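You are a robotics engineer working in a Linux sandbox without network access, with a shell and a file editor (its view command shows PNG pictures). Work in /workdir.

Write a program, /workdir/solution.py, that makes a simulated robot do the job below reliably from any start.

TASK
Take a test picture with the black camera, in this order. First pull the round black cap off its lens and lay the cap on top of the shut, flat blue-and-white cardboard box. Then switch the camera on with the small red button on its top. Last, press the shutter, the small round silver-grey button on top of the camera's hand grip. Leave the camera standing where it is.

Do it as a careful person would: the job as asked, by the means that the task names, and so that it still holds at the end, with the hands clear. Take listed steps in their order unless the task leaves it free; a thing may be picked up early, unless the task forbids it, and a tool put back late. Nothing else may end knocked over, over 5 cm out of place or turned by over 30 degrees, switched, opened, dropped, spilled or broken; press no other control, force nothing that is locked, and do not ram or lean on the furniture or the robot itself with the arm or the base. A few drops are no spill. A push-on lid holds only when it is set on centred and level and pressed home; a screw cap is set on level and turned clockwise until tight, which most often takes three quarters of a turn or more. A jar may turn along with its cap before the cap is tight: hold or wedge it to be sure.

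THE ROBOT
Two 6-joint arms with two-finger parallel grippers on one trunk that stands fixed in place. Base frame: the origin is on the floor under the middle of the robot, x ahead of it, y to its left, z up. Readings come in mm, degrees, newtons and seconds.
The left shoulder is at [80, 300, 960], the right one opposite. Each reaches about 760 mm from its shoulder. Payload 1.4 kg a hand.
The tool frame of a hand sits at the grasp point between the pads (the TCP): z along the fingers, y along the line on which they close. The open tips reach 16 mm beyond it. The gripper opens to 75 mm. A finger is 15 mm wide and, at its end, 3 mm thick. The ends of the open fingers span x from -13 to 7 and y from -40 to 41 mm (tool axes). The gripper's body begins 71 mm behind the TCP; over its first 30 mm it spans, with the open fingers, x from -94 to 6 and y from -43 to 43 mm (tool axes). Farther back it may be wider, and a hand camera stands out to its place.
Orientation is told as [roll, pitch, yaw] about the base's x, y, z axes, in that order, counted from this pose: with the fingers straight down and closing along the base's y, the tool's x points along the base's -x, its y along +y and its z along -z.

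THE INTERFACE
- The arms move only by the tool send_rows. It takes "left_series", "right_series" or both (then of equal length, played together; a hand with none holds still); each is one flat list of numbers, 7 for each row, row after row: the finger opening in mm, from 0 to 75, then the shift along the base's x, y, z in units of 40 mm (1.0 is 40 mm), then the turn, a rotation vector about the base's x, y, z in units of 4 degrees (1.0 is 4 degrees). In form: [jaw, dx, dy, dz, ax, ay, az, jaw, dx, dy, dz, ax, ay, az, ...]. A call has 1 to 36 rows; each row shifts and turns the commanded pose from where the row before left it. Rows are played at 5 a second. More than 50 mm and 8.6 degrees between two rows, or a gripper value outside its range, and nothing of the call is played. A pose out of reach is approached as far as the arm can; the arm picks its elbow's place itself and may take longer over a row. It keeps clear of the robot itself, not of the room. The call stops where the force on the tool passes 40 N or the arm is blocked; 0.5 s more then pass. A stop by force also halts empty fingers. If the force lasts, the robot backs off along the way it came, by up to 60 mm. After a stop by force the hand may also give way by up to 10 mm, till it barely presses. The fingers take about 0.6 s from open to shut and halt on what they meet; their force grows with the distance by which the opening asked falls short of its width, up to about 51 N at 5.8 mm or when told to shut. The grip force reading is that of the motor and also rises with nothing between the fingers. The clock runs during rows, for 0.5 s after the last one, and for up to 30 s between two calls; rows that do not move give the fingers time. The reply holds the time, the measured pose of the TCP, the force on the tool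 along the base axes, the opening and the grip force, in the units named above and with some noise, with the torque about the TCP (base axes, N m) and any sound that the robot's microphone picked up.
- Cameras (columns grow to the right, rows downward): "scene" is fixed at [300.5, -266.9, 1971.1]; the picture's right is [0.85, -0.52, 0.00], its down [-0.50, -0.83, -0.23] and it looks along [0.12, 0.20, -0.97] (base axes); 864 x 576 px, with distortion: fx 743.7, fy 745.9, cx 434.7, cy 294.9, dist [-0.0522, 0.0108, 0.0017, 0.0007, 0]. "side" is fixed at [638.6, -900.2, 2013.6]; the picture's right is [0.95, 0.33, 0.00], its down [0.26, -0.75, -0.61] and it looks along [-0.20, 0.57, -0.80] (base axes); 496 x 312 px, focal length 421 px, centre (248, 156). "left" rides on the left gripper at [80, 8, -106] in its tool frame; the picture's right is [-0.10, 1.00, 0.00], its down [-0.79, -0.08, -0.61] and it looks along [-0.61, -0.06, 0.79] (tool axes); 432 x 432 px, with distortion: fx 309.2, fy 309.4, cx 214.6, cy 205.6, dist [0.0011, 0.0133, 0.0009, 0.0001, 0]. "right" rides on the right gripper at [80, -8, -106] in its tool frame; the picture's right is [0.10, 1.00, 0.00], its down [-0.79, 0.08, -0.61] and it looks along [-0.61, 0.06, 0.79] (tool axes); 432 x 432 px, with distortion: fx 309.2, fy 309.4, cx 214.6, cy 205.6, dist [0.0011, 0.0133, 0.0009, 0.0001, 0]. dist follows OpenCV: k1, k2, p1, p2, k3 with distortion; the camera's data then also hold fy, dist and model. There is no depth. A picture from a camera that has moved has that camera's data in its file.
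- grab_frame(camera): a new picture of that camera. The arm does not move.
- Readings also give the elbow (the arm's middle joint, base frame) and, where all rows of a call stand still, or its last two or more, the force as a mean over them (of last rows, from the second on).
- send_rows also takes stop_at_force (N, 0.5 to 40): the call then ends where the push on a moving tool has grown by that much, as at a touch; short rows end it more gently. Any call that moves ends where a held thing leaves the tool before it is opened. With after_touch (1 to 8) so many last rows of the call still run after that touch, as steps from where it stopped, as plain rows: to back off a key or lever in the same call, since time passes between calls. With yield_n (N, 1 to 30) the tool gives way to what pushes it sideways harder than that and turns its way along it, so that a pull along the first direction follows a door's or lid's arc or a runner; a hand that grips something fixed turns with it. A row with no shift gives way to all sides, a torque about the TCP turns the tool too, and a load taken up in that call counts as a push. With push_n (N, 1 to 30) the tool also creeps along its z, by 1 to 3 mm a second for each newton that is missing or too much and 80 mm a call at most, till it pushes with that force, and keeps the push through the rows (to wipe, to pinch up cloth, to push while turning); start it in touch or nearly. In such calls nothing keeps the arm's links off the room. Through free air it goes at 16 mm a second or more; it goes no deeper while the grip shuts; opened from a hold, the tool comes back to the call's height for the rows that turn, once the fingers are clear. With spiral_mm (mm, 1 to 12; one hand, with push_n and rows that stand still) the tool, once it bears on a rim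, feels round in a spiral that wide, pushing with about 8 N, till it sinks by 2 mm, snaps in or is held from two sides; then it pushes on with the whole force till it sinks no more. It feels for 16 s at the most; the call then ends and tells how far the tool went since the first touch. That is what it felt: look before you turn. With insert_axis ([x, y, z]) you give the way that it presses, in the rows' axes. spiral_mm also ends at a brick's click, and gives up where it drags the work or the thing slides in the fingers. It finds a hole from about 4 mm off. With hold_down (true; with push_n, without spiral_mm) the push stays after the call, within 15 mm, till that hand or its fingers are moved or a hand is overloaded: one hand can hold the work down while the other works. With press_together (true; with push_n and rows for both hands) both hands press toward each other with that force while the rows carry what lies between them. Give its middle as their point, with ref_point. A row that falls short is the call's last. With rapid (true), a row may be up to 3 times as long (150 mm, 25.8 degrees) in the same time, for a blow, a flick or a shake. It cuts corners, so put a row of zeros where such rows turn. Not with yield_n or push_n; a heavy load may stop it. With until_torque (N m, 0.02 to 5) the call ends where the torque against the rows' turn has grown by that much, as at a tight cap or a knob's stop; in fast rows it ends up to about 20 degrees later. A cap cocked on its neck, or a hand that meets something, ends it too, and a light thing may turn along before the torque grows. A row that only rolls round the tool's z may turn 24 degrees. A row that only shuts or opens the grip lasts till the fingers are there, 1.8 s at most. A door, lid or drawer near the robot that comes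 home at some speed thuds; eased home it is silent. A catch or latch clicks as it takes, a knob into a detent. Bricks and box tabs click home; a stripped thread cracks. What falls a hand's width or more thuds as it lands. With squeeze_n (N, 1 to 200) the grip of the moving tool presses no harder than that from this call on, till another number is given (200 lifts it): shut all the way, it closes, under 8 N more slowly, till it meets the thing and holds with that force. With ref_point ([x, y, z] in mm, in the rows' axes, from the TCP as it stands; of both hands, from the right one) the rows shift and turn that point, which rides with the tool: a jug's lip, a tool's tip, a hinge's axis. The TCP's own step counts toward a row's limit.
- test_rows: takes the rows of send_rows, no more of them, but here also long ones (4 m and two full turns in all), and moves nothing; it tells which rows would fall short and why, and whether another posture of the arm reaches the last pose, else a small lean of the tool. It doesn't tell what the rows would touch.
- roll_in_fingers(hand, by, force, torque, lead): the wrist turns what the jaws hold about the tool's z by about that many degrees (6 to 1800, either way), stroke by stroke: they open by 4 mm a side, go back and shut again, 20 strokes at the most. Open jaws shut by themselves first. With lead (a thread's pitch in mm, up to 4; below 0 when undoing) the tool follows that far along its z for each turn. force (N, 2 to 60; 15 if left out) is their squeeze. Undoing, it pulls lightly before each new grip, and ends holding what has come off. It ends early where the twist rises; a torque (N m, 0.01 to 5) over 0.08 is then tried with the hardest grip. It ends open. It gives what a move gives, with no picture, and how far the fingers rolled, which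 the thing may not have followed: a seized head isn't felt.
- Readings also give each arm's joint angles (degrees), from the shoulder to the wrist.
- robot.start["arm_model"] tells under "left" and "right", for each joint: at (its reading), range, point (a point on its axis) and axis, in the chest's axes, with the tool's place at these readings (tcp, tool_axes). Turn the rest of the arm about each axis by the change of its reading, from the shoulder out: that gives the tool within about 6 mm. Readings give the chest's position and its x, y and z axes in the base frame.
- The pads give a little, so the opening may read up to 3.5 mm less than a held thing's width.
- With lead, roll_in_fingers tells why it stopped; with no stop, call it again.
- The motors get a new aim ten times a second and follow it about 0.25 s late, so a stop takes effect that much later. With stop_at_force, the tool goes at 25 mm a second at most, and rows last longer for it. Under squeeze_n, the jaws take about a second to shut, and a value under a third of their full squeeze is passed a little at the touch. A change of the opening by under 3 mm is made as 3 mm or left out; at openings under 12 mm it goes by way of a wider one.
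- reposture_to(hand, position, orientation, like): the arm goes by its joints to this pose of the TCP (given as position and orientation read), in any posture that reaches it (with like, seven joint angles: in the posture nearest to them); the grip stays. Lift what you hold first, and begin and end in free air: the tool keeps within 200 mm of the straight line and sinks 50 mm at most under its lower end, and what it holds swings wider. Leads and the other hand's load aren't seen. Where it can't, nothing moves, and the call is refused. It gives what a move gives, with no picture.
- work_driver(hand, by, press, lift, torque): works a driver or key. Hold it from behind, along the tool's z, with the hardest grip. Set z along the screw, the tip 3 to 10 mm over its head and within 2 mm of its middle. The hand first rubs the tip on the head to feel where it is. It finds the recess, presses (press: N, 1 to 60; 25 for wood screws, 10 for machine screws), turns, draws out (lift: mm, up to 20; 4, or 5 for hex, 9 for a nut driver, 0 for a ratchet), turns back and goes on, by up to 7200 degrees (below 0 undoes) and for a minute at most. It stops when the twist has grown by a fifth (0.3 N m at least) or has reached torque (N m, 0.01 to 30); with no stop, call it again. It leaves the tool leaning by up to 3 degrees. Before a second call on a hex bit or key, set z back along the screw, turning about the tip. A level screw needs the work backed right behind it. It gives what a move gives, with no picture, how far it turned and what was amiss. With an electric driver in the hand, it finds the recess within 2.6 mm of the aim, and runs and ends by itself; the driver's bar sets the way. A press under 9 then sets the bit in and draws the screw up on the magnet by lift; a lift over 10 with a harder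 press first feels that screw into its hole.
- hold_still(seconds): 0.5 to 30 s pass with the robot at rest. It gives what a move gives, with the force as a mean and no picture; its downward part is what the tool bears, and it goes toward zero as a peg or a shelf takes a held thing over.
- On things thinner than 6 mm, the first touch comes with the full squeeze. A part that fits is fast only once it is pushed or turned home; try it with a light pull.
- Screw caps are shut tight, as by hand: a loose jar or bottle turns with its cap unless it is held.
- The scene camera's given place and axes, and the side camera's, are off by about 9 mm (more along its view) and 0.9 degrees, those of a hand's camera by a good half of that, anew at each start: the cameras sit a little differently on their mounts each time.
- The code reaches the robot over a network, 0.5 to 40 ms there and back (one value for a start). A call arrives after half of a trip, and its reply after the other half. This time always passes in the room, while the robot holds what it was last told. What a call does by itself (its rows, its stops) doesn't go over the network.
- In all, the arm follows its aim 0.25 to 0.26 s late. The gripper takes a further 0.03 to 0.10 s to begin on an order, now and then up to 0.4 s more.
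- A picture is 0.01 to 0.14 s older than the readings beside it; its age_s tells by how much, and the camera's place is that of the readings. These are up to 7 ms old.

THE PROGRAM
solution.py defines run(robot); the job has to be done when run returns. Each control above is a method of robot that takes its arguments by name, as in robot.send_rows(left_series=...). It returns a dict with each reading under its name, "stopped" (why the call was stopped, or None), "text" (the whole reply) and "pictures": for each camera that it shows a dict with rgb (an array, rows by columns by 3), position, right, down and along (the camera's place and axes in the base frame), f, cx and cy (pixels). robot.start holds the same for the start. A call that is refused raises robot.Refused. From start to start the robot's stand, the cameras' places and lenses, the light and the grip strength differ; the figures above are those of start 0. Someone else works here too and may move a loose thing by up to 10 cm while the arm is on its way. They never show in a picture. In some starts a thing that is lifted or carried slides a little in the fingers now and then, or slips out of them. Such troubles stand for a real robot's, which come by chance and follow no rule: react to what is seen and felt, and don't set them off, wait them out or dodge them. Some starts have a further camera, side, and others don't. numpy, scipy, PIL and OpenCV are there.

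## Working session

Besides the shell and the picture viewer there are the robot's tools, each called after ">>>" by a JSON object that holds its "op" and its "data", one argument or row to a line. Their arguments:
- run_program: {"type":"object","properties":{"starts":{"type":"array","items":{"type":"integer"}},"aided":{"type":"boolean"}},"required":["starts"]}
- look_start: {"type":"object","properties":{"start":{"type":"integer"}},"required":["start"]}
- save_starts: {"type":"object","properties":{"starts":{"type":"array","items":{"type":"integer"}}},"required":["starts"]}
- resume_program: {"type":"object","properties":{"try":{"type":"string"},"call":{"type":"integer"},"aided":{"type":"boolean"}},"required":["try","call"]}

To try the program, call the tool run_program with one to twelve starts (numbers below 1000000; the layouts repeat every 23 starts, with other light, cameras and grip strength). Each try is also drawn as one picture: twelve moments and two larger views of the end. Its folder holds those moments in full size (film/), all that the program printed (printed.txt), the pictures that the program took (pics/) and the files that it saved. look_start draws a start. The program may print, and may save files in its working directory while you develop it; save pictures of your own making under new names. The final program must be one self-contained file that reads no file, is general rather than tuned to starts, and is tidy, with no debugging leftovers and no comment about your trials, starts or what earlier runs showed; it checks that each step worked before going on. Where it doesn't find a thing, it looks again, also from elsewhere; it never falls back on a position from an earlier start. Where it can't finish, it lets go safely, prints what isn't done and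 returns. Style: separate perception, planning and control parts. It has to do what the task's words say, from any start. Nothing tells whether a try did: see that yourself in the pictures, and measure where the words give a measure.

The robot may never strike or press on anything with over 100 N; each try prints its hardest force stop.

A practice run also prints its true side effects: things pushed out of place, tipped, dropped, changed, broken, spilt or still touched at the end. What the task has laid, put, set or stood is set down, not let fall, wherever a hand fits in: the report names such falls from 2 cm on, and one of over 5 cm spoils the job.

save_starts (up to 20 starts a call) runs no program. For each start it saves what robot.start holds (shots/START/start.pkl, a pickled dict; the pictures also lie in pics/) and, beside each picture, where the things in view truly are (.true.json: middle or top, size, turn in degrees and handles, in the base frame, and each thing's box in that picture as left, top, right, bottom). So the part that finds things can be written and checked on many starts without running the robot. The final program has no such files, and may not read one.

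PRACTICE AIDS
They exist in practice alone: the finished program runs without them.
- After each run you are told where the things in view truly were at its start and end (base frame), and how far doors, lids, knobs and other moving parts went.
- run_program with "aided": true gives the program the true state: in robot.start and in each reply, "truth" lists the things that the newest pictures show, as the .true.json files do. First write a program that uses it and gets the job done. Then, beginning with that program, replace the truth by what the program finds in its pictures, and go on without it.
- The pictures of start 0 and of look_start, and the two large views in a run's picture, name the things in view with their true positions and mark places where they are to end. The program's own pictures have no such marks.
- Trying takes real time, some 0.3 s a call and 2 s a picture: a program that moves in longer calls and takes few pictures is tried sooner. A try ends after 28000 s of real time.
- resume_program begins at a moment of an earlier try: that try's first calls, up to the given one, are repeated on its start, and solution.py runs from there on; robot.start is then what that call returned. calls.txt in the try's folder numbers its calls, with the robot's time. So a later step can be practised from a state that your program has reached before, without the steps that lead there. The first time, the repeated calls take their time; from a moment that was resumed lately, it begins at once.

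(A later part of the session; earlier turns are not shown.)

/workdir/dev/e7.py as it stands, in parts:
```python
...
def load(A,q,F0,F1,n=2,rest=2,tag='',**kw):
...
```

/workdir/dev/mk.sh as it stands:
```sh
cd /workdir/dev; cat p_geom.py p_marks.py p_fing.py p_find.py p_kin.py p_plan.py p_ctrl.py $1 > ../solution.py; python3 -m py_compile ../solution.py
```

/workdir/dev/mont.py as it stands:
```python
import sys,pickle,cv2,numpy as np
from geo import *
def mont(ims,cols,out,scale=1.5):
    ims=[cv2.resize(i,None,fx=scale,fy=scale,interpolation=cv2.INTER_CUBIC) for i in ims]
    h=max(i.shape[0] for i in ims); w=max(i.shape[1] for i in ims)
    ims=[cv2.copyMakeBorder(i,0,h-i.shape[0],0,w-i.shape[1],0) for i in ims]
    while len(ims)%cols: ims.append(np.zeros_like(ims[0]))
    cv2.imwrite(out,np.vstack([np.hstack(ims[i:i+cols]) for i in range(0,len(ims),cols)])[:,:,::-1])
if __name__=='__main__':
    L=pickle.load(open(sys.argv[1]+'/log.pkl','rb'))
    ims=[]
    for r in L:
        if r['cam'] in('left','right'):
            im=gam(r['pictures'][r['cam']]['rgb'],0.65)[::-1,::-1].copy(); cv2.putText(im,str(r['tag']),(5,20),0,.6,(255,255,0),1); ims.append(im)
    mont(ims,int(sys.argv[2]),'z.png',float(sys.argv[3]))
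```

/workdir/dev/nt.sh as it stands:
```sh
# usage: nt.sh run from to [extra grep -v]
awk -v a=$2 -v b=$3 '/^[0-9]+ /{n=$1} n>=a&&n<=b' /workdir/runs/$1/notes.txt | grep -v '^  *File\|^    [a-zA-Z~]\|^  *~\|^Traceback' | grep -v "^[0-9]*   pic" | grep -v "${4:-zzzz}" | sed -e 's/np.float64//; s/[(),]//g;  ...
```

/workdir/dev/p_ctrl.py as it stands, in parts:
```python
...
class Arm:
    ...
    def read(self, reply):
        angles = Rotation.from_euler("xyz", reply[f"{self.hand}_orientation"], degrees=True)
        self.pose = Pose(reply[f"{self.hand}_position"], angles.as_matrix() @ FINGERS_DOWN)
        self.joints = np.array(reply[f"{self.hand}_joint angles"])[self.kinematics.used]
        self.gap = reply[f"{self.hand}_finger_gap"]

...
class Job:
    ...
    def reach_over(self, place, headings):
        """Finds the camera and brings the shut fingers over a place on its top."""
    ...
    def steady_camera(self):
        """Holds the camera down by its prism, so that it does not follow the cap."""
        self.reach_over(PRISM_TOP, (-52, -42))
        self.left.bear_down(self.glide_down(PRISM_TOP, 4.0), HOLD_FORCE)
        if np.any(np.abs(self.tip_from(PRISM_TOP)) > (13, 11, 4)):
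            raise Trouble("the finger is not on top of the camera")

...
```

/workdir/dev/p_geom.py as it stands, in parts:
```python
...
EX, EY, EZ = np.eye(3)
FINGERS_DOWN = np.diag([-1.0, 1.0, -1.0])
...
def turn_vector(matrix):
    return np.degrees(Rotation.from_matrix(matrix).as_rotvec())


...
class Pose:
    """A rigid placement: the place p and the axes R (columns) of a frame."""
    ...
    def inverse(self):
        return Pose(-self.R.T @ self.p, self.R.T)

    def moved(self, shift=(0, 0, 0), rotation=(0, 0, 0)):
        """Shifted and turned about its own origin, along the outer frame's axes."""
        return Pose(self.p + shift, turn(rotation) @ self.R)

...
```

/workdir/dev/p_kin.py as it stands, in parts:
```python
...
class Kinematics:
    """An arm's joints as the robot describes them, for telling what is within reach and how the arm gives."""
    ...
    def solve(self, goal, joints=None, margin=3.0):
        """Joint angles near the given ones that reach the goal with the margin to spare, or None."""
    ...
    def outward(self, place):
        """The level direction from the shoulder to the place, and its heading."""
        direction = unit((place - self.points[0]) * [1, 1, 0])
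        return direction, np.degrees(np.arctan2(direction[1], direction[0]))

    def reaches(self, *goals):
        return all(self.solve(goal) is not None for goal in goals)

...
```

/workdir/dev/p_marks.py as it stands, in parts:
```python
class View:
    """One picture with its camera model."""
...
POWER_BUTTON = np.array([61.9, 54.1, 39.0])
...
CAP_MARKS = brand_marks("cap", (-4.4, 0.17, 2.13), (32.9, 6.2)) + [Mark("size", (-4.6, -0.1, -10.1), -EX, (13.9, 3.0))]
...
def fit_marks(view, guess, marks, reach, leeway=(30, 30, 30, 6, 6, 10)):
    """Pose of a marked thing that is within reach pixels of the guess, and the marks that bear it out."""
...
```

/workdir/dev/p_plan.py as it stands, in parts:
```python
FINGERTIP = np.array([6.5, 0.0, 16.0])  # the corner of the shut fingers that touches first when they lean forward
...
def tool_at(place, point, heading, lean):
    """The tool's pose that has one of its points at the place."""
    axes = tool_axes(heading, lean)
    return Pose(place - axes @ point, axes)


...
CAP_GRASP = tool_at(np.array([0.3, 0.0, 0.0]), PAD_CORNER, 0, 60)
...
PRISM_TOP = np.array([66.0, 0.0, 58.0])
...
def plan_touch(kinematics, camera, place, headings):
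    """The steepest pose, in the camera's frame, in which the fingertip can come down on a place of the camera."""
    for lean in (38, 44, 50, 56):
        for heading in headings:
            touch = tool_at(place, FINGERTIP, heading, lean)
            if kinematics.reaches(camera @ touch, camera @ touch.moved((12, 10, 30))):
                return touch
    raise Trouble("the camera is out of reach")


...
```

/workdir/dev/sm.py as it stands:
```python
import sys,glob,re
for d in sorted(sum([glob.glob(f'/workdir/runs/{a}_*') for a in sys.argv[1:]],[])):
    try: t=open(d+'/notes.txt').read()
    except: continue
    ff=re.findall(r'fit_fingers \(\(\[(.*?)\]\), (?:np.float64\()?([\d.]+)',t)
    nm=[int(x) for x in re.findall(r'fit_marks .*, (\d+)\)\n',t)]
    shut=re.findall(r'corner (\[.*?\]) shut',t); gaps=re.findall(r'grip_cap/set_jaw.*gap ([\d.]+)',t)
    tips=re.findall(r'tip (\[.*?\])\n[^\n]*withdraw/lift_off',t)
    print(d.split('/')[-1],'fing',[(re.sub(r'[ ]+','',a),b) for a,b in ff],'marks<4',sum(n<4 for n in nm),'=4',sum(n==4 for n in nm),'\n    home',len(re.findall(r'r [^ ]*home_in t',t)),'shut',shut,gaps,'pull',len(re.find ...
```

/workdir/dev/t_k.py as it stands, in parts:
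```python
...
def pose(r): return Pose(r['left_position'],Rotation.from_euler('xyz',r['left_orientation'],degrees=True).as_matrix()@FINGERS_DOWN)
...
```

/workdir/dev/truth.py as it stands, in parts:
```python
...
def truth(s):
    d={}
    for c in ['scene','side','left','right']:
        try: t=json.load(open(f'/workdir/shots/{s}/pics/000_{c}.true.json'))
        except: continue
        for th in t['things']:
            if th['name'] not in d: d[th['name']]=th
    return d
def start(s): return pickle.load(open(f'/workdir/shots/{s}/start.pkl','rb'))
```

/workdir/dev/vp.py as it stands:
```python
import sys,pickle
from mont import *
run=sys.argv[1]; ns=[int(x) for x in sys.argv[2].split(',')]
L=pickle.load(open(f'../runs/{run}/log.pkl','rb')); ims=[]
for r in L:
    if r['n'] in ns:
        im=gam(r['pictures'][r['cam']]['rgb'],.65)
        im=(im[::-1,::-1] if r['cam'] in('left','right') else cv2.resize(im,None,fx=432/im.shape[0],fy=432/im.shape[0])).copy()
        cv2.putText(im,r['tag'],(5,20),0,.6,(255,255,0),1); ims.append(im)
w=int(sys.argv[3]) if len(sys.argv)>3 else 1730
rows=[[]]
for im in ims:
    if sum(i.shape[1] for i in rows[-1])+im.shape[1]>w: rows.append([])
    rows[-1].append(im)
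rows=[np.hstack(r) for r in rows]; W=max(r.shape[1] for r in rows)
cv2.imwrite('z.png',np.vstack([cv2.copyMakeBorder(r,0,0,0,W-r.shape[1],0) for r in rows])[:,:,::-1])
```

>>> {"op": "run_program", "data": {
  "starts": [47]
}}

```text
start 47: the program ran to its end; ended at 164 s after 114 calls; force stops 0; side effects: none; picture: runs/017_start47/film.png
truly, at the start (base frame, mm): lens focus ring middle [457.0, -62.0, 937.0], turned to 0.0 degrees (shut 0.0, open 90.0); camera box middle [544.0, -464.0, 918.0], turned -104.0 degrees; camera power button middle [497.0, -8.0, 973.0], slid to -0.0 (shut 0.0, open 2.0); shutter button middle [474.0, -8.0, 973.0], slid to -0.0 (shut 0.0, open 2.0); soak button middle [377.0, -309.0, 754.0], slid to -0.0 (shut 0.0, open 2.0); hot button middle [377.0, -272.0, 754.0], slid to -0.0 (shut 0.0, open 2.0); rinse button middle [377.0, -346.0, 754.0], slid to -0.0 (shut 0.0, open 2.0); start button middle [377.0, -389.0, 756.0], slid to -0.0 (shut 0.0, open 2.0); washer power button middle [377.0, -426.0, 768.0], slid to -0.0 (shut 0.0, open 2.0); latte mug middle [471.0, -257.0, 964.0], turned 166.0 degrees; program dial middle [369.0, -511.0, 771.0], turned to 0.0 degrees (shut 0.0, open 324.0); soap drawer middle [442.0, -96.0, 791.0], slid to 0.0 (shut 0.0, open 190.0); tea mug middle [541.0, -202.0, 954.0], turned 167.0 degrees; lens cap middle [435.0, -62.0, 937.0], turned -90.0 degrees; camera box lid middle [544.0, -464.0, 939.0], turned to -0.0 degrees (shut 0.0, open 150.0); mode dial middle [512.0, -104.0, 978.0], turned to 0.0 degrees (shut 0.0, open 200.0)
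truly, at the end (base frame, mm): lens focus ring middle [457.0, -62.0, 937.0], turned to 0.2 degrees (shut 0.0, open 90.0); camera box middle [545.0, -463.0, 918.0], turned -104.0 degrees; camera power button middle [497.0, -8.0, 973.0], slid to -0.0 (shut 0.0, open 2.0); shutter button middle [474.0, -8.0, 973.0], slid to -0.0 (shut 0.0, open 2.0); latte mug middle [471.0, -257.0, 964.0], turned 166.0 degrees; mode dial middle [512.0, -104.0, 978.0], turned to 0.0 degrees (shut 0.0, open 200.0); tea mug middle [541.0, -202.0, 954.0], turned 167.0 degrees; camera middle [501.0, -60.0, 948.0], turned -90.0 degrees; lens cap middle [522.0, -454.0, 944.0], turned 132.0 degrees; camera battery middle [524.0, -11.0, 962.0], turned -90.0 degrees; camera box lid middle [545.0, -463.0, 939.0], turned to -0.0 degrees (shut 0.0, open 150.0); hot button middle [377.0, -272.0, 754.0], slid to -0.0 (shut 0.0, open 2.0); soak button middle [377.0, -309.0, 754.0], slid to -0.0 (shut 0.0, open 2.0); soap drawer middle [442.0, -96.0, 791.0], slid to 0.0 (shut 0.0, open 190.0); rinse button middle [377.0, -346.0, 754.0], slid to -0.0 (shut 0.0, open 2.0); start button middle [377.0, -389.0, 756.0], slid to -0.0 (shut 0.0, open 2.0)
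truly, parts that move: lens focus ring turns from 0 (shut) to 90 (open) degrees: 0 at the start, 0 to 0.2 on the way, 0.2 at the end; camera power button slides from 0 (shut) to 2 (open) mm: -0 at the start, -0 to 2 on the way, -0 at the end; shutter button slides from 0 (shut) to 2 (open) mm: -0 at the start, -0 to 2 on the way, -0 at the end; soak button slides from 0 (shut) to 2 (open) mm: -0 at the start, -0 to -0 on the way, -0 at the end; hot button slides from 0 (shut) to 2 (open) mm: -0 at the start, -0 to -0 on the way, -0 at the end; rinse button slides from 0 (shut) to 2 (open) mm: -0 at the start, -0 to -0 on the way, -0 at the end; start button slides from 0 (shut) to 2 (open) mm: -0 at the start, -0 to -0 on the way, -0 at the end; washer power button slides from 0 (shut) to 2 (open) mm: -0 at the start, -0 to -0 on the way, -0 at the end
```

```bash
cd /workdir/dev && python3 sm.py 017; sh nt.sh 017_start47 0 200 'fit_marks\|withdraw/s\| r \|corner\|spot_' | cut -c1-130
```

```text
017_start47 fing [('0.4,0.1,5.4', '0.92'), ('1.8,2.4,5.1', '0.67'), ('2.,2.6,5.', '0.63')] marks<4 2 =4 0 
    home 4 shut ['[ 0.9 -0.2  0.1]'] ['57.7'] pull 6 pop 1 low 7 settle 8 ['[ 0.  -0.1 -2.3]', '[ 0.2  0.8 -2.1]'] clicks ['bear_down', 'bear_down'] 
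1 l [331. 250.3 1090.2] F [0.8 1.1 2.2] gap 75.0 q [15. -26. 107. 54. 100. 11.] 
 fit_fingers [0.4 0.1 5.4] 0.92
 fit_fingers [1.8 2.4 5.1] 0.67
6 l pull_cap/steady_camera/reach_over [439. -4. 1075.3] F [-0.3 1.3 -0.7] gap 0.0 q [38. 26. 57. 59. 89. -2.] 
8 l pull_cap/steady_camera/reach_over [484.7 -43. 1048.6] F [2.9 -1.7 2.4] gap 0.0 q [39. 48. 26. 68. 88. -4.] 
10 l pull_cap/steady_camera/reach_over [487.3 -45.2 1045.5] F [0.1 -0.2 1.2] gap 0.0 q [39. 50. 22. 70. 88. -4.] 
 tip [-11.2 10.2 35.]
13 l pull_cap/steady_camera/glide_down/nudge [498.3 -56.3 1036.2] F [-3.8 2.9 -0.7] gap 0.0 q [39. 55. 16. 70. 88. -4.] 
 tip [1.3 -1.9 20.9]
15 l pull_cap/steady_camera/glide_down/nudge [497.1 -55.6 1023.9] F [0.7 -0.1 -0.3] gap 0.0 q [39. 56. 15. 71. 88. -4.] 
 tip [0.9 -1.9 14.8]
17 l pull_cap/steady_camera/glide_down/nudge [495.8 -53.8 1010.9] F [1.9 -0.5 -0.2] gap 0.0 q [39. 57. 16. 72. 88. -4.] 
 tip [-2.5 0.8 0.4]
19 l pull_cap/steady_camera/bear_down [497.5 -53.4 1008.3] F [-6.1 5. 1.] gap 0.0 q [39. 54. 24. 67. 88. -4.] 
 tip [-2. 1.5 -0.9]
 fit_fingers [2. 2.6 5.] 0.63
46 l pull_cap/withdraw/lift_off [494.8 -52.1 1017.3] F [-1.5 1.7 3.9] gap 0.0 q [39. 57. 15. 72. 88. -4.] 
 plan_set_down [497.3 -443.5 959.9] [-153.8 -60.3 -41.1]
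 plan_set_down [519.2 -453.5 959.5] [-153.4 -59.6 -40.8]
 lies_on_lid True
72 l press/reach_over [432.5 48.6 1053.7] F [-3. 3. -2.9] gap 0.0 q [35. 15. 76. 51. 95. 6.] 
74 l press/reach_over [480.3 12.2 1026.8] F [-1.4 1.4 -0.1] gap 0.0 q [35. 30. 60. 52. 94. 5.] 
76 l press/reach_over [493. -0.4 1019.7] F [-4.3 4. -2.5] gap 0.0 q [36. 35. 55. 53. 94. 5.] 
 tip [-0.6 1.9 29.3]
79 l press/glide_down/nudge [493.2 -4.3 1014.6] F [-3.5 2.6 -2.1] gap 0.0 q [36. 36. 54. 53. 94. 5.] 
 tip [-1. -2.6 23.9]
81 l press/glide_down/nudge [494.3 -2.9 1009.3] F [-3.8 2.4 -1.3] gap 0.0 q [36. 37. 54. 54. 95. 5.] 
 tip [0. -0.8 18.7]
83 l press/glide_down/nudge [494.3 -2.3 1001.8] F [-3.7 2.4 -1.1] gap 0.0 q [36. 38. 54. 54. 95. 5.] 
 tip [-0.5 0.5 11.4]
85 l press/glide_down/nudge [495. -2.6 997.6] F [-1.6 0.3 1.] gap 0.0 q [36. 38. 54. 53. 95. 5.] 
 tip [0.3 0.2 6.8]
87 l press/bear_down [495.4 -2.4 987.4] F [-4.4 1.3 4.5] gap 0.0 q [36. 39. 54. 54. 95. 5.] click
 tip [0. -0.1 -2.3]
89 l press/withdraw/lift_off [496.4 -3.1 1008.1] F [-6.7 5.4 -4.7] gap 0.0 q [36. 41. 46. 60. 95. 5.] 
94 l press/reach_over [409.1 53.6 1050.5] F [-3.4 3.1 -3.4] gap 0.0 q [37. 11. 82. 50. 96. 8.] 
96 l press/reach_over [455. 12.2 1024.1] F [-4.7 3.9 -2.5] gap 0.0 q [37. 25. 69. 50. 96. 6.] 
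98 l press/reach_over [471.2 -2.7 1021.2] F [-4.7 3.6 -1.8] gap 0.0 q [38. 30. 63. 50. 95. 6.] 
 tip [0.4 -1.3 31.3]
101 l press/glide_down/nudge [471.7 -2.7 1018.5] F [-1.6 2.1 -0.8] gap 0.0 q [38. 30. 63. 50. 95. 6.] 
 tip [0.5 -1.3 28.7]
103 l press/glide_down/nudge [471. -2.2 1011.1] F [-1.4 1.1 -0.7] gap 0.0 q [38. 31. 63. 50. 95. 6.] 
 tip [-0.5 -0.9 21.2]
105 l press/glide_down/nudge [470.9 -1.2 1003.2] F [-2.1 1.7 -0.2] gap 0.0 q [38. 32. 63. 50. 96. 6.] 
 tip [-1.2 0.6 13.1]
107 l press/glide_down/nudge [471.9 -1.7 994.9] F [-3.9 3.4 -1.2] gap 0.0 q [38. 33. 63. 50. 96. 6.] 
 tip [-0.1 0.7 4.6]
109 l press/bear_down [471.5 -1.2 987.5] F [-2.7 3.3 5.1] gap 0.0 q [38. 34. 63. 51. 96. 6.] click
 tip [0.2 0.8 -2.1]
111 l press/withdraw/lift_off [473. -2.4 1009.6] F [-3.1 3. -2.2] gap 0.0 q [38. 34. 57. 55. 96. 6.] 
```

```bash
cd /workdir/dev && cat > t_sv.py <<'E'
exec(''.join(open(f).read() for f in('p_geom.py','p_marks.py','p_fing.py','p_find.py','p_kin.py','p_plan.py')))
from truth import *
np.set_printoptions(precision=0,suppress=True,linewidth=200)
k=Kinematics(start(0),'left'); k.ELBOW_LEAST=3
for s in (1,2,0):
    cam=Pose(truth(s)['lens cap']['centre'])
    for place,h in ((PRISM_TOP,-52),(POWER_BUTTON,-28)):
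        print(s,h,[(l,[ (lambda q:None if q is None else round(q[2]))(k.solve(cam@tool_at(place,FINGERTIP,h,l).moved(o))) for o in ((0,0,0),(0,0,30),(15,-15,30))]) for l in (38,44,50,56)])
E
python3 t_sv.py
```

```text
1 -52 [(38, [29, None, None]), (44, [54, 41, None]), (50, [69, 60, 49]), (56, [80, 73, 65])]
1 -28 [(38, [63, 53, 40]), (44, [76, 68, 59]), (50, [87, 80, 73]), (56, [96, 91, 84])]
2 -52 [(38, [52, 37, None]), (44, [67, 57, 46]), (50, [79, 71, 63]), (56, [89, 82, 76])]
2 -28 [(38, [74, 66, 57]), (44, [86, 79, 71]), (50, [95, 89, 83]), (56, [104, 99, 93])]
0 -52 [(38, [80, 71, 64]), (44, [90, 82, 76]), (50, [99, 92, 86]), (56, [107, 101, 96])]
0 -28 [(38, [95, 88, 83]), (44, [104, 98, 93]), (50, [112, 106, 102]), (56, [120, 114, 110])]
```

```bash
cd /workdir/dev && python3 - <<'E'
s=open('p_plan.py').read()
s=s.replace('''    for lean in (38, 44, 50, 56):
        for heading in headings:
            touch = tool_at(place, FINGERTIP, heading, lean)
            if kinematics.reaches(camera @ touch, camera @ touch.moved((12, 10, 30))):
''','''    spare = 20 * kinematics.outward(camera.p)[0] + 30 * EZ
    for lean in (38, 44, 50, 56):
        for heading in headings:
            touch = tool_at(place, FINGERTIP, heading, lean)
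            if kinematics.reaches(camera @ touch, (camera @ touch).moved(spare)):
''')
open('p_plan.py','w').write(s)
s=open('p_ctrl.py').read()
s=s.replace("self.reach_over(PRISM_TOP, (-52, -42))","self.reach_over(PRISM_TOP, (-55,))")
open('p_ctrl.py','w').write(s)
E
sh mk.sh d_wrap.py
```

```text
(no output)
```

>>> {"op": "run_program", "data": {
  "starts": [50,49,51,53]
}}

```text
start 50: the program ran to its end; ended at 167 s after 116 calls; force stops 0; side effects: none; picture: runs/018_start50/film.png
truly, at the start (base frame, mm): lens focus ring middle [457.0, -62.0, 937.0], turned to 0.0 degrees (shut 0.0, open 90.0); camera box middle [544.0, -464.0, 918.0], turned -104.0 degrees; camera power button middle [497.0, -8.0, 973.0], slid to -0.0 (shut 0.0, open 2.0); shutter button middle [474.0, -8.0, 973.0], slid to -0.0 (shut 0.0, open 2.0); soak button middle [377.0, -309.0, 754.0], slid to -0.0 (shut 0.0, open 2.0); hot button middle [377.0, -272.0, 754.0], slid to -0.0 (shut 0.0, open 2.0); rinse button middle [377.0, -346.0, 754.0], slid to -0.0 (shut 0.0, open 2.0); start button middle [377.0, -389.0, 756.0], slid to -0.0 (shut 0.0, open 2.0); washer power button middle [377.0, -426.0, 768.0], slid to -0.0 (shut 0.0, open 2.0); latte mug middle [471.0, -257.0, 964.0], turned 166.0 degrees; program dial middle [369.0, -511.0, 771.0], turned to 0.0 degrees (shut 0.0, open 324.0); soap drawer middle [442.0, -96.0, 791.0], slid to 0.0 (shut 0.0, open 190.0); tea mug middle [541.0, -202.0, 954.0], turned 167.0 degrees; lens cap middle [435.0, -62.0, 937.0], turned -90.0 degrees; camera box lid middle [544.0, -464.0, 939.0], turned to -0.0 degrees (shut 0.0, open 150.0); mode dial middle [512.0, -104.0, 978.0], turned to 0.0 degrees (shut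 0.0, open 200.0)
truly, at the end (base frame, mm): lens focus ring middle [457.0, -62.0, 937.0], turned to 0.2 degrees (shut 0.0, open 90.0); camera box middle [549.0, -463.0, 918.0], turned -104.0 degrees; camera power button middle [497.0, -8.0, 973.0], slid to -0.0 (shut 0.0, open 2.0); shutter button middle [474.0, -8.0, 973.0], slid to -0.0 (shut 0.0, open 2.0); latte mug middle [471.0, -257.0, 964.0], turned 166.0 degrees; mode dial middle [512.0, -104.0, 978.0], turned to 0.0 degrees (shut 0.0, open 200.0); tea mug middle [541.0, -202.0, 954.0], turned 167.0 degrees; camera middle [501.0, -60.0, 948.0], turned -90.0 degrees; lens cap middle [524.0, -458.0, 944.0], turned 130.0 degrees; camera battery middle [525.0, -11.0, 962.0], turned -90.0 degrees; hot button middle [377.0, -272.0, 754.0], slid to -0.0 (shut 0.0, open 2.0); camera box lid middle [549.0, -463.0, 939.0], turned to -0.0 degrees (shut 0.0, open 150.0); soak button middle [377.0, -309.0, 754.0], slid to -0.0 (shut 0.0, open 2.0); rinse button middle [377.0, -346.0, 754.0], slid to -0.0 (shut 0.0, open 2.0); soap drawer middle [442.0, -96.0, 791.0], slid to 0.0 (shut 0.0, open 190.0); start button middle [377.0, -389.0, 756.0], slid to -0.0 (shut 0.0, open 2.0)
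truly, parts that move: lens focus ring turns from 0 (shut) to 90 (open) degrees: 0 at the start, 0 to 0.2 on the way, 0.2 at the end; camera power button slides from 0 (shut) to 2 (open) mm: -0 at the start, -0 to 2 on the way, -0 at the end; shutter button slides from 0 (shut) to 2 (open) mm: -0 at the start, -0 to 2 on the way, -0 at the end; soak button slides from 0 (shut) to 2 (open) mm: -0 at the start, -0 to -0 on the way, -0 at the end; hot button slides from 0 (shut) to 2 (open) mm: -0 at the start, -0 to -0 on the way, -0 at the end; rinse button slides from 0 (shut) to 2 (open) mm: -0 at the start, -0 to -0 on the way, -0 at the end; start button slides from 0 (shut) to 2 (open) mm: -0 at the start, -0 to -0 on the way, -0 at the end; washer power button slides from 0 (shut) to 2 (open) mm: -0 at the start, -0 to -0 on the way, -0 at the end

start 49: the program ran to its end; ended at 200 s after 154 calls; force stops 0; side effects: camera is still touched; picture: runs/018_start49/film.png
truly, at the start (base frame, mm): lens focus ring middle [407.0, 38.0, 937.0], turned to 0.0 degrees (shut 0.0, open 90.0); camera box middle [494.0, -364.0, 918.0], turned -104.0 degrees; camera power button middle [447.0, 92.0, 973.0], slid to -0.0 (shut 0.0, open 2.0); shutter button middle [424.0, 92.0, 973.0], slid to -0.0 (shut 0.0, open 2.0); washer power button middle [327.0, -326.0, 768.0], slid to -0.0 (shut 0.0, open 2.0); start button middle [327.0, -289.0, 756.0], slid to -0.0 (shut 0.0, open 2.0); rinse button middle [327.0, -246.0, 754.0], slid to -0.0 (shut 0.0, open 2.0); soak button middle [327.0, -209.0, 754.0], slid to -0.0 (shut 0.0, open 2.0); program dial middle [319.0, -411.0, 771.0], turned to 0.0 degrees (shut 0.0, open 324.0); hot button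 middle [327.0, -172.0, 754.0], slid to -0.0 (shut 0.0, open 2.0); latte mug middle [421.0, -157.0, 964.0], turned 166.0 degrees; camera box lid middle [494.0, -364.0, 939.0], turned to -0.0 degrees (shut 0.0, open 150.0); lens cap middle [385.0, 38.0, 937.0], turned -90.0 degrees; tea mug middle [491.0, -102.0, 954.0], turned 167.0 degrees; camera battery middle [474.0, 89.0, 962.0], turned -90.0 degrees; camera middle [451.0, 40.0, 948.0], turned -90.0 degrees
truly, at the end (base frame, mm): lens focus ring middle [407.0, 38.0, 937.0], turned to 0.0 degrees (shut 0.0, open 90.0); camera box middle [494.0, -364.0, 918.0], turned -104.0 degrees; camera power button middle [447.0, 92.0, 973.0], slid to -0.0 (shut 0.0, open 2.0); shutter button middle [424.0, 92.0, 973.0], slid to -0.0 (shut 0.0, open 2.0); lens cap middle [385.0, 40.0, 929.0], turned -88.0 degrees; mode dial middle [462.0, -4.0, 978.0], turned to 0.0 degrees (shut 0.0, open 200.0); camera battery middle [474.0, 89.0, 962.0], turned -90.0 degrees; camera middle [451.0, 40.0, 948.0], turned -90.0 degrees; soap drawer middle [392.0, 4.0, 791.0], slid to 0.0 (shut 0.0, open 190.0); tea mug middle [491.0, -102.0, 954.0], turned 167.0 degrees; tumbler middle [620.0, 110.0, 946.0], turned -90.0 degrees; latte mug middle [421.0, -157.0, 964.0], turned 166.0 degrees; hot button middle [327.0, -172.0, 754.0], slid to -0.0 (shut 0.0, open 2.0); soak button middle [327.0, -209.0, 754.0], slid to -0.0 (shut 0.0, open 2.0); drink bottle middle [750.0, -72.0, 1018.0], turned -70.0 degrees; rinse button middle [327.0, -246.0, 754.0], slid to -0.0 (shut 0.0, open 2.0)
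truly, parts that move: lens focus ring turns from 0 (shut) to 90 (open) degrees: 0 at the start, 0 to 0 on the way, 0 at the end; camera power button slides from 0 (shut) to 2 (open) mm: -0 at the start, -0 to -0 on the way, -0 at the end; shutter button slides from 0 (shut) to 2 (open) mm: -0 at the start, -0 to -0 on the way, -0 at the end; washer power button slides from 0 (shut) to 2 (open) mm: -0 at the start, -0 to -0 on the way, -0 at the end; start button slides from 0 (shut) to 2 (open) mm: -0 at the start, -0 to -0 on the way, -0 at the end; rinse button slides from 0 (shut) to 2 (open) mm: -0 at the start, -0 to -0 on the way, -0 at the end; soak button slides from 0 (shut) to 2 (open) mm: -0 at the start, -0 to -0 on the way, -0 at the end; program dial turns from 0 (shut) to 324 (open) degrees: 0 at the start, 0 to 0 on the way, 0 at the end
Trying again: the camera is not where it was.
Trying again: the camera is not where it was.
Trying again: the camera is not where it was.
EXC Trouble('the camera is not where it was') (769, 'see_camera')

start 51: the program ran to its end; ended at 162 s after 114 calls; force stops 0; side effects: none; picture: runs/018_start51/film.png
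truly, at the start (base frame, mm): lens focus ring middle [457.0, -12.0, 937.0], turned to 0.0 degrees (shut 0.0, open 90.0); camera box middle [544.0, -414.0, 918.0], turned -104.0 degrees; camera power button middle [497.0, 42.0, 973.0], slid to -0.0 (shut 0.0, open 2.0); shutter button middle [474.0, 42.0, 973.0], slid to -0.0 (shut 0.0, open 2.0); rinse button middle [377.0, -296.0, 754.0], slid to -0.0 (shut 0.0, open 2.0); start button middle [377.0, -339.0, 756.0], slid to -0.0 (shut 0.0, open 2.0); soak button middle [377.0, -259.0, 754.0], slid to -0.0 (shut 0.0, open 2.0); washer power button middle [377.0, -376.0, 768.0], slid to -0.0 (shut 0.0, open 2.0); hot button middle [377.0, -222.0, 754.0], slid to -0.0 (shut 0.0, open 2.0); program dial middle [369.0, -461.0, 771.0], turned to 0.0 degrees (shut 0.0, open 324.0); latte mug middle [471.0, -207.0, 964.0], turned 166.0 degrees; camera box lid middle [544.0, -414.0, 939.0], turned to -0.0 degrees (shut 0.0, open 150.0); tea mug middle [541.0, -152.0, 954.0], turned 167.0 degrees; soap drawer middle [442.0, -46.0, 791.0], slid to 0.0 (shut 0.0, open 190.0); lens cap middle [435.0, -12.0, 937.0], turned -90.0 degrees; mode dial middle [512.0, -54.0, 978.0], turned to 0.0 degrees (shut 0.0, open 200.0)
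truly, at the end (base frame, mm): lens focus ring middle [457.0, -12.0, 937.0], turned to 0.0 degrees (shut 0.0, open 90.0); camera box middle [544.0, -414.0, 918.0], turned -104.0 degrees; camera power button middle [497.0, 42.0, 973.0], slid to -0.0 (shut 0.0, open 2.0); shutter button middle [474.0, 42.0, 973.0], slid to -0.0 (shut 0.0, open 2.0); latte mug middle [471.0, -207.0, 964.0], turned 166.0 degrees; tea mug middle [541.0, -152.0, 954.0], turned 167.0 degrees; lens cap middle [510.0, -406.0, 944.0], turned 136.0 degrees; mode dial middle [512.0, -54.0, 978.0], turned to 0.0 degrees (shut 0.0, open 200.0); camera battery middle [525.0, 39.0, 962.0], turned -90.0 degrees; camera box lid middle [544.0, -414.0, 939.0], turned to -0.0 degrees (shut 0.0, open 150.0); camera middle [501.0, -10.0, 948.0], turned -90.0 degrees; soap drawer middle [442.0, -46.0, 791.0], slid to 0.0 (shut 0.0, open 190.0); left heat dial middle [712.0, -246.0, 1192.0], turned to 0.0 degrees (shut 0.0, open 300.0); program dial middle [369.0, -461.0, 771.0], turned to 0.0 degrees (shut 0.0, open 324.0); fryer timer dial middle [706.0, -354.0, 1192.0], turned to 0.0 degrees (shut 0.0, open 300.0); tumbler middle [670.0, 60.0, 946.0], turned -90.0 degrees
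truly, parts that move: lens focus ring turns from 0 (shut) to 90 (open) degrees: 0 at the start, 0 to 0 on the way, 0 at the end; camera power button slides from 0 (shut) to 2 (open) mm: -0 at the start, -0 to 2 on the way, -0 at the end; shutter button slides from 0 (shut) to 2 (open) mm: -0 at the start, -0 to 2 on the way, -0 at the end; rinse button slides from 0 (shut) to 2 (open) mm: -0 at the start, -0 to -0 on the way, -0 at the end; start button slides from 0 (shut) to 2 (open) mm: -0 at the start, -0 to -0 on the way, -0 at the end; soak button slides from 0 (shut) to 2 (open) mm: -0 at the start, -0 to -0 on the way, -0 at the end; washer power button slides from 0 (shut) to 2 (open) mm: -0 at the start, -0 to -0 on the way, -0 at the end; hot button slides from 0 (shut) to 2 (open) mm: -0 at the start, -0 to -0 on the way, -0 at the end

start 53: the program ran to its end; ended at 166 s after 120 calls; force stops 0; side effects: none; picture: runs/018_start53/film.png
truly, at the start (base frame, mm): lens focus ring middle [457.0, -62.0, 937.0], turned to 0.0 degrees (shut 0.0, open 90.0); camera box middle [544.0, -464.0, 918.0], turned -104.0 degrees; shutter button middle [474.0, -8.0, 973.0], slid to -0.0 (shut 0.0, open 2.0); soak button middle [377.0, -309.0, 754.0], slid to -0.0 (shut 0.0, open 2.0); hot button middle [377.0, -272.0, 754.0], slid to -0.0 (shut 0.0, open 2.0); rinse button middle [377.0, -346.0, 754.0], slid to -0.0 (shut 0.0, open 2.0); start button middle [377.0, -389.0, 756.0], slid to -0.0 (shut 0.0, open 2.0); washer power button middle [377.0, -426.0, 768.0], slid to -0.0 (shut 0.0, open 2.0); latte mug middle [472.0, -257.0, 964.0], turned 166.0 degrees; program dial middle [369.0, -511.0, 771.0], turned to 0.0 degrees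 (shut 0.0, open 324.0); soap drawer middle [442.0, -96.0, 791.0], slid to 0.0 (shut 0.0, open 190.0); tea mug middle [541.0, -202.0, 954.0], turned 167.0 degrees; lens cap middle [435.0, -62.0, 937.0], turned -90.0 degrees; camera box lid middle [544.0, -464.0, 939.0], turned to -0.0 degrees (shut 0.0, open 150.0); mode dial middle [512.0, -104.0, 978.0], turned to 0.0 degrees (shut 0.0, open 200.0); camera middle [501.0, -60.0, 948.0], turned -90.0 degrees
truly, at the end (base frame, mm): lens focus ring middle [457.0, -62.0, 937.0], turned to 0.0 degrees (shut 0.0, open 90.0); camera box middle [546.0, -464.0, 918.0], turned -104.0 degrees; camera power button middle [497.0, -8.0, 973.0], slid to -0.0 (shut 0.0, open 2.0); shutter button middle [474.0, -8.0, 973.0], slid to -0.0 (shut 0.0, open 2.0); latte mug middle [471.0, -257.0, 964.0], turned 166.0 degrees; mode dial middle [512.0, -104.0, 978.0], turned to 0.0 degrees (shut 0.0, open 200.0); tea mug middle [541.0, -202.0, 954.0], turned 167.0 degrees; camera middle [501.0, -60.0, 948.0], turned -90.0 degrees; lens cap middle [523.0, -460.0, 944.0], turned 131.0 degrees; camera box lid middle [546.0, -464.0, 939.0], turned to -0.0 degrees (shut 0.0, open 150.0); camera battery middle [525.0, -11.0, 962.0], turned -90.0 degrees; soap drawer middle [442.0, -96.0, 791.0], slid to 0.0 (shut 0.0, open 190.0); left heat dial middle [712.0, -296.0, 1192.0], turned to 0.0 degrees (shut 0.0, open 300.0); program dial middle [369.0, -511.0, 771.0], turned to 0.0 degrees (shut 0.0, open 324.0); left fryer drawer middle [728.0, -341.0, 992.0], slid to 0.0 (shut 0.0, open 200.0); fryer timer dial middle [706.0, -404.0, 1192.0], turned to 0.0 degrees (shut 0.0, open 300.0)
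truly, parts that move: lens focus ring turns from 0 (shut) to 90 (open) degrees: 0 at the start, 0 to 0.2 on the way, 0 at the end; shutter button slides from 0 (shut) to 2 (open) mm: -0 at the start, -0 to 2 on the way, -0 at the end; soak button slides from 0 (shut) to 2 (open) mm: -0 at the start, -0 to -0 on the way, -0 at the end; hot button slides from 0 (shut) to 2 (open) mm: -0 at the start, -0 to -0 on the way, -0 at the end; rinse button slides from 0 (shut) to 2 (open) mm: -0 at the start, -0 to -0 on the way, -0 at the end; start button slides from 0 (shut) to 2 (open) mm: -0 at the start, -0 to -0 on the way, -0 at the end; washer power button slides from 0 (shut) to 2 (open) mm: -0 at the start, -0 to -0 on the way, -0 at the end; program dial turns from 0 (shut) to 324 (open) degrees: 0 at the start, 0 to 0 on the way, 0 at the end
```

```bash
cd /workdir/dev && python3 sm.py 018; grep -h "steady_camera/bear_down" -A3 ../runs/018*/notes.txt | grep -v "pic\|fit_marks\|^--" | cut -c1-170
```

```text
018_start49 fing [('-2.5,3.6,5.6', '0.77'), ('3.,-3.7,7.2', '0.45'), ('4.,-4.,6.8', '0.48'), ('4.6,-4.,5.8', '0.54'), ('4.4,-4.,5.8', '0.73'), ('4.4,-4.1,5.9', '0.74')] marks<4 8 =4 19 
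    home 18 shut [] ['57.4'] pull 0 pop 1 low 0 settle 0 [] clicks [] 
018_start50 fing [('0.9,2.9,8.8', '0.87'), ('-0.7,-1.2,1.7', '0.58'), ('-1.4,0.,1.4', '0.55')] marks<4 3 =4 14 
    home 4 shut ['[ 1.6 -0.1  2.1]'] ['57.6'] pull 6 pop 1 low 6 settle 8 ['[-1.8  2.2 -1.8]', '[ 0.8 -0.7 -2.3]'] clicks ['bear_down', 'bear_down'] 
018_start51 fing [('0.6,-0.1,-8.5', '0.94'), ('0.9,-3.7,-1.8', '0.63'), ('1.3,-3.3,-2.4', '0.69')] marks<4 2 =4 0 
    home 3 shut ['[ 0.6 -0.   0.1]'] ['57.6'] pull 6 pop 1 low 7 settle 8 ['[-1.3  2.1 -2. ]', '[-0.8  0.6 -2.5]'] clicks ['bear_down', 'bear_down'] 
018_start53 fing [('-2.,-4.,2.5', '0.73'), ('-2.1,-5.1,2.8', '0.63'), ('-2.6,-4.8,2.7', '0.59')] marks<4 2 =4 2 
    home 6 shut ['[-0.5 -0.3 -3.4]'] ['57.3'] pull 6 pop 1 low 5 settle 9 ['[-0.7  1.1 -2.4]', '[-0.1  0.1 -1.9]'] clicks ['bear_down', 'bear_down'] 
21 l pull_cap/steady_camera/bear_down t 26.2 at [ 447.6   38.7 1011.2] F [-1.6  2.3  7.7] gap 0.0 q [ 32.  23.  73.  52.  79. -21.]  
      tip [-2.1  0.8 -1.9]
69 l pull_cap/steady_camera/bear_down t 87.1 at [ 449.8   39.2 1010.7] F [-2.6  0.8  8.2] gap 0.0 q [ 31.  24.  72.  52.  78. -21.]  
      tip [-0.3  1.2 -2.1]
107 l pull_cap/steady_camera/bear_down t 139.6 at [ 450.3   39.8 1011.4] F [-1.4  0.5  7.8] gap 0.0 q [ 32.  24.  72.  52.  79. -21.]  
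      tip [-0.2  0.7 -2. ]
141 l pull_cap/steady_camera/bear_down t 188.8 at [ 449.4   38.9 1011.3] F [ 0.2 -0.2  9.3] gap 0.0 q [ 32.  23.  73.  51.  78. -21.]  
      tip [-0.2  1.4 -1.5]
22 l pull_cap/steady_camera/bear_down t 27.4 at [ 498.6  -56.1 1007.9] F [ 0.4  0.1 10.2] gap 0.0 q [ 37.  45.  42.  54.  80. -16.]  
      tip [ 0.5  0.7 -1.3]
21 l pull_cap/steady_camera/bear_down t 26.1 at [ 498.3   -7.6 1009.7] F [-1.8  1.1  7.9] gap 0.0 q [ 32.  36.  57.  49.  74. -19.]  
      tip [-1.1  0.3 -1.4]
21 l pull_cap/steady_camera/bear_down t 26.7 at [ 502.2  -48.2 1001.4] F [ 0.9 -0.8 11.2] gap 0.0 q [ 35.  49.  36.  60.  77. -13.]  
      tip [-0.6  0.2 -1. ]
```

```bash
cd /workdir/dev && sh nt.sh 018_start49 22 48 | cut -c1-140; grep "pic" ../runs/018_start49/notes.txt | awk '{print $1,$3}' | tr '\n' ';' | cut -c1-400
```

```text
 fm [389.5 37.2 934.6] [0.5 -3.3 -1.2] 5
 tip [-2.1 0.8 -1.9]
23 r pull_cap/grip_cap [311. 38.2 950.4] F [-0.6 0.7 2.2] gap 75.1 q [70. 14. 111. 22. 148. 54.] 
 fit_fingers [4. -4. 6.8] 0.48
 fm [384.3 40.4 938.6] [2.9 -1.2 -0.9] 8
 corner [-56. -2.9 12.5] 
26 r pull_cap/grip_cap/home_in [336.7 40.6 938.] F [-1.4 -2.3 0.2] gap 75.1 q [66. 16. 111. 15. 144. 49.] 
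 fm [386. 39.2 938.4] [2.5 -0.9 -1.2] 6
 corner [-32.4 0.3 -1.] 
28 r pull_cap/grip_cap/home_in [356.6 37.6 937.5] F [-2.2 -4. 1.] gap 75.1 q [63. 17. 109. 14. 140. 46.] 
 fm [386.6 39.3 938.7] [2.7 -1.2 -1.3] 6
 corner [-13. -2.3 -2.3] 
30 r pull_cap/grip_cap/home_in [368.2 40.2 940.1] F [-2.3 -3.9 -0.3] gap 75.1 q [61. 18. 108. 13. 140. 44.] 
 fm [386.8 39.7 938.9] [2.8 -1.3 -1.3] 6
 corner [-1.7 0.2 -0.1] 
32 r pull_cap/grip_cap/home_in [370.3 42.2 941.4] F [-2.1 -1.8 -0.4] gap 75.1 q [61. 18. 108. 12. 140. 44.] 
 fm [387.1 39.6 938.8] [2.8 -1.3 -1.3] 5
 corner [0.1 2.3 1.1] 
34 r pull_cap/grip_cap/home_in [372.3 41.3 942.2] F [-1. -2.2 1.6] gap 75.1 q [61. 18. 108. 12. 140. 44.] 
 fm [387. 39.6 938.6] [2.8 -1.3 -1.3] 6
 corner [2.2 1.5 2.2] 
36 r pull_cap/grip_cap/home_in [371.5 40.5 940.] F [0. 0.3 1.7] gap 75.1 q [61. 18. 108. 12. 140. 44.] 
 fm [386.2 40.1 938.7] [2.8 -1.3 -1.3] 6
 corner [2.3 0.2 -0.] 
38 r pull_cap/grip_cap/home_in [370.6 40.8 939.4] F [0. 1.3 0.7] gap 75.1 q [61. 18. 108. 12. 140. 44.] 
 fm [385.8 40.6 938.9] [2.8 -1.3 -1.2] 6
 corner [1.8 -0. -0.9] 
40 r pull_cap/grip_cap/home_in [368.4 40. 938.4] F [0. -2.1 -0.1] gap 75.1 q [61. 18. 108. 12. 140. 44.] 
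 fm [385.1 41.3 939.] [2.8 -1.3 -1.1] 6
 corner [0.2 -1.7 -1.9] 
42 r pull_cap/grip_cap/set_jaw [367.6 39.5 938.] F [-0.4 -1.2 0.5] gap 57.4 q [62. 18. 108. 13. 140. 45.] pop
 fm [385.5 40.7 938.9] [2.7 -1.3 -1.2] 2
 fm [385.5 40.6 938.9] [2.7 -1.3 -1.2] 2
45 r stand_back/set_jaw [367.9 39.4 938.] F [0.5 1.4 1.4] gap 75.1 q [62. 18. 108. 12. 140. 45.] 
46 r stand_back/withdraw/shift [353.2 38.4 960.5] F [0.7 -0.9 -2.3] gap 75.1 q [63. 16. 105. 21. 141. 47.] 
47 r stand_back/withdraw/swing [329. 10.9 1091.7] F [0. 1.6 -1.7] gap 75.1 q [52. 2. 85. 48. 99. 10.] 
48 r stand_back/withdraw/swing [329.9 -248.8 1098.4] F [1. 1.3 -0.1] gap 75.1 q [15. -26. 106. 55. 100. 10.] 
2 left;4 right;5 scene;7 left;9 left;11 left;12 left;14 left;16 left;18 left;20 left;22 left;24 right;25 right;27 right;29 right;31 right;33 right;35 right;37 right;39 right;41 right;43 right;44 right;53 scene;55 left;57 left;59 left;60 left;62 left;64 left;66 left;68 left;70 left;72 right;73 right;75 right;77 right;79 right;81 right;82 right;91 scene;93 left;95 left;97 left;98 left;100 left;102 l
```

```bash
cd /workdir/dev && python3 vp.py 018_start49 41,43,73,81,22,53 1730
```

```text
(no output)
```

View /workdir/dev/z.png

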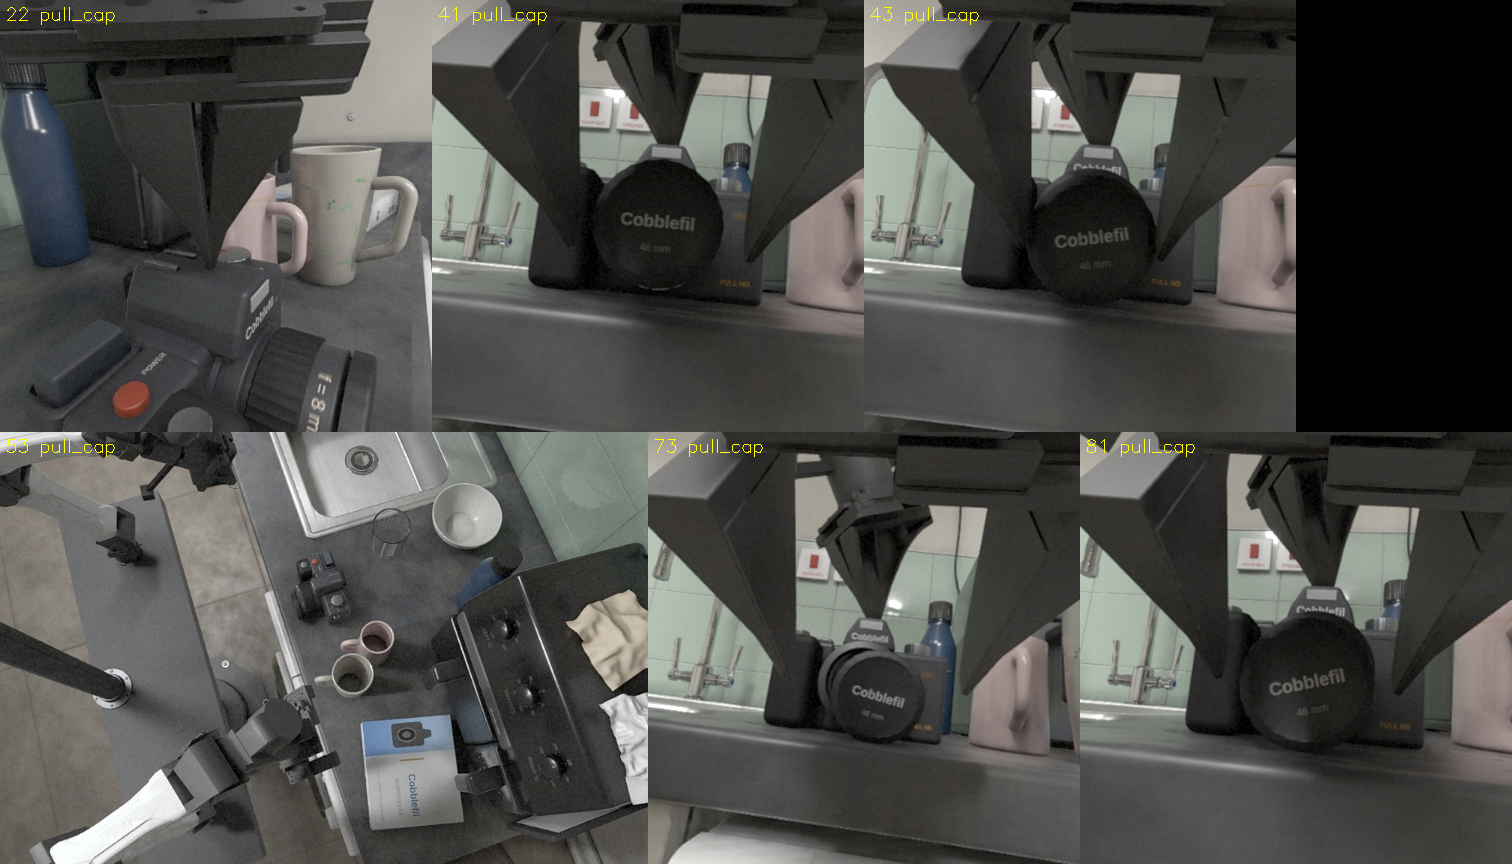

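```bash
cd /workdir/dev && cat > t_sl.py <<'E'
import sys,pickle,glob
exec(''.join(open(f).read() for f in('p_geom.py','p_marks.py','p_fing.py','p_find.py','p_kin.py','p_plan.py')))
np.set_printoptions(precision=1,suppress=True,linewidth=200)
for d in sorted(sum([glob.glob(f'/workdir/runs/{a}_*') for a in sys.argv[1:]],[])):
    L=pickle.load(open(d+'/log.pkl','rb')); out=[]
    for r in L:
        if r['cam']=='right' and 'lay_cap' in r['tag']:
            rd=r['reading']; pose=Pose(rd['right_position'],Rotation.from_euler('xyz',rd['right_orientation'],degrees=True).as_matrix()@FINGERS_DOWN)
            g=pose@CAP_GRASP.inverse(); c,f=fit_marks(View(r['pictures']['right']),g,CAP_MARKS,25,(3,3,3,6,6,6)); e=g.inverse()@c
            out.append(f"{e.p}{turn_vector(e.R)} {len(f)} gap {rd['right_finger_gap']}")
    print(d[-7:],' | '.join(out))
E
python3 t_sl.py 015 016 017 018; for d in ../runs/01[5-8]*; do grep -B3 "grip_cap/set_jaw" $d/notes.txt | grep corner | tr '\n' ' '; grep "shut" $d/notes.txt; done | sed 's/  */ /g'
```

```text
_start0 [6.9 0.9 5.4][ 1.2  0.3 -0.4] 3 gap 57.7 | [8.  0.9 4.9][ 1.7  0.7 -0.4] 3 gap 57.7
start40 [ 0.3  1.3 -2.4][ 0.3  0.4 -0.7] 3 gap 57.7 | [ 0.4 -0.3 -2.9][ 0.7  0.3 -0.8] 3 gap 57.7 | [0. 0. 0.][0. 0. 0.] 0 gap 74.6
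start41 [-3.3 -4.1  1.1][ 0.1  0.1 -0.2] 3 gap 57.7 | [-3.7 -6.   0.6][ 0.   1.  -0.9] 3 gap 57.7
start42 [-0.8  2.4  0.5][ 0.  -0.1 -0.6] 3 gap 57.9 | [-1.6  1.5 -1.6][0.3 0.3 0. ] 3 gap 57.6
start47 [-6.  -2.3 -2.3][ 0.5  0.2 -0.8] 3 gap 57.7 | [-6.6  0.1 -3.1][ 1.2  0.2 -0.1] 3 gap 57.7
start47 [-5.4 -2.6 -3.1][ 0.3  0.5 -1. ] 3 gap 57.7 | [-6.1  0.2 -4. ][ 0.6  0.3 -0.1] 3 gap 57.7
start49 
start50 [-3.   0.9 -2.2][-0.   0.3 -0.5] 3 gap 57.6 | [-2.6  2.5 -1.9][ 0.1 -0.   1.2] 3 gap 57.6
start51 [1.8 0.1 4.5][-0.  -0.2 -0.3] 3 gap 57.6 | [ 1.4 -1.   3.1][0.1 0.1 0.1] 3 gap 57.6
start53 [-2.6  2.5  8.2][ 0.1  0.4 -1.3] 3 gap 57.2 | [-4.6  3.   6.2][-0.2  1.7 -1.4] 3 gap 57.2
 corner [0.9 0.8 0.8] corner [1.9 0.4 0.7] shut
 corner [ 1.1 -0.3 -1.2] corner [ 1.3 0. -1.5] shut
 corner [0.5 0.7 1.2] corner [ 1.3 -0.2 0.6] shut
 corner [ 0. 0.6 -0.1] corner [ 2.4 0.1 -0.7] shut
 corner [0.6 0.6 0.3] corner [ 0.9 -0.2 0.1] shut
 corner [ 0.2 -1.7 -1.9] corner [0.7 1.2 0.3] corner [ 1.6 -0.1 2.1] shut
 corner [-0.5 0.1 0.5] corner [ 0.6 -0. 0.1] shut
 corner [ 0.4 -0.5 -1.5] corner [-0.5 -0.3 -3.4] shut
```

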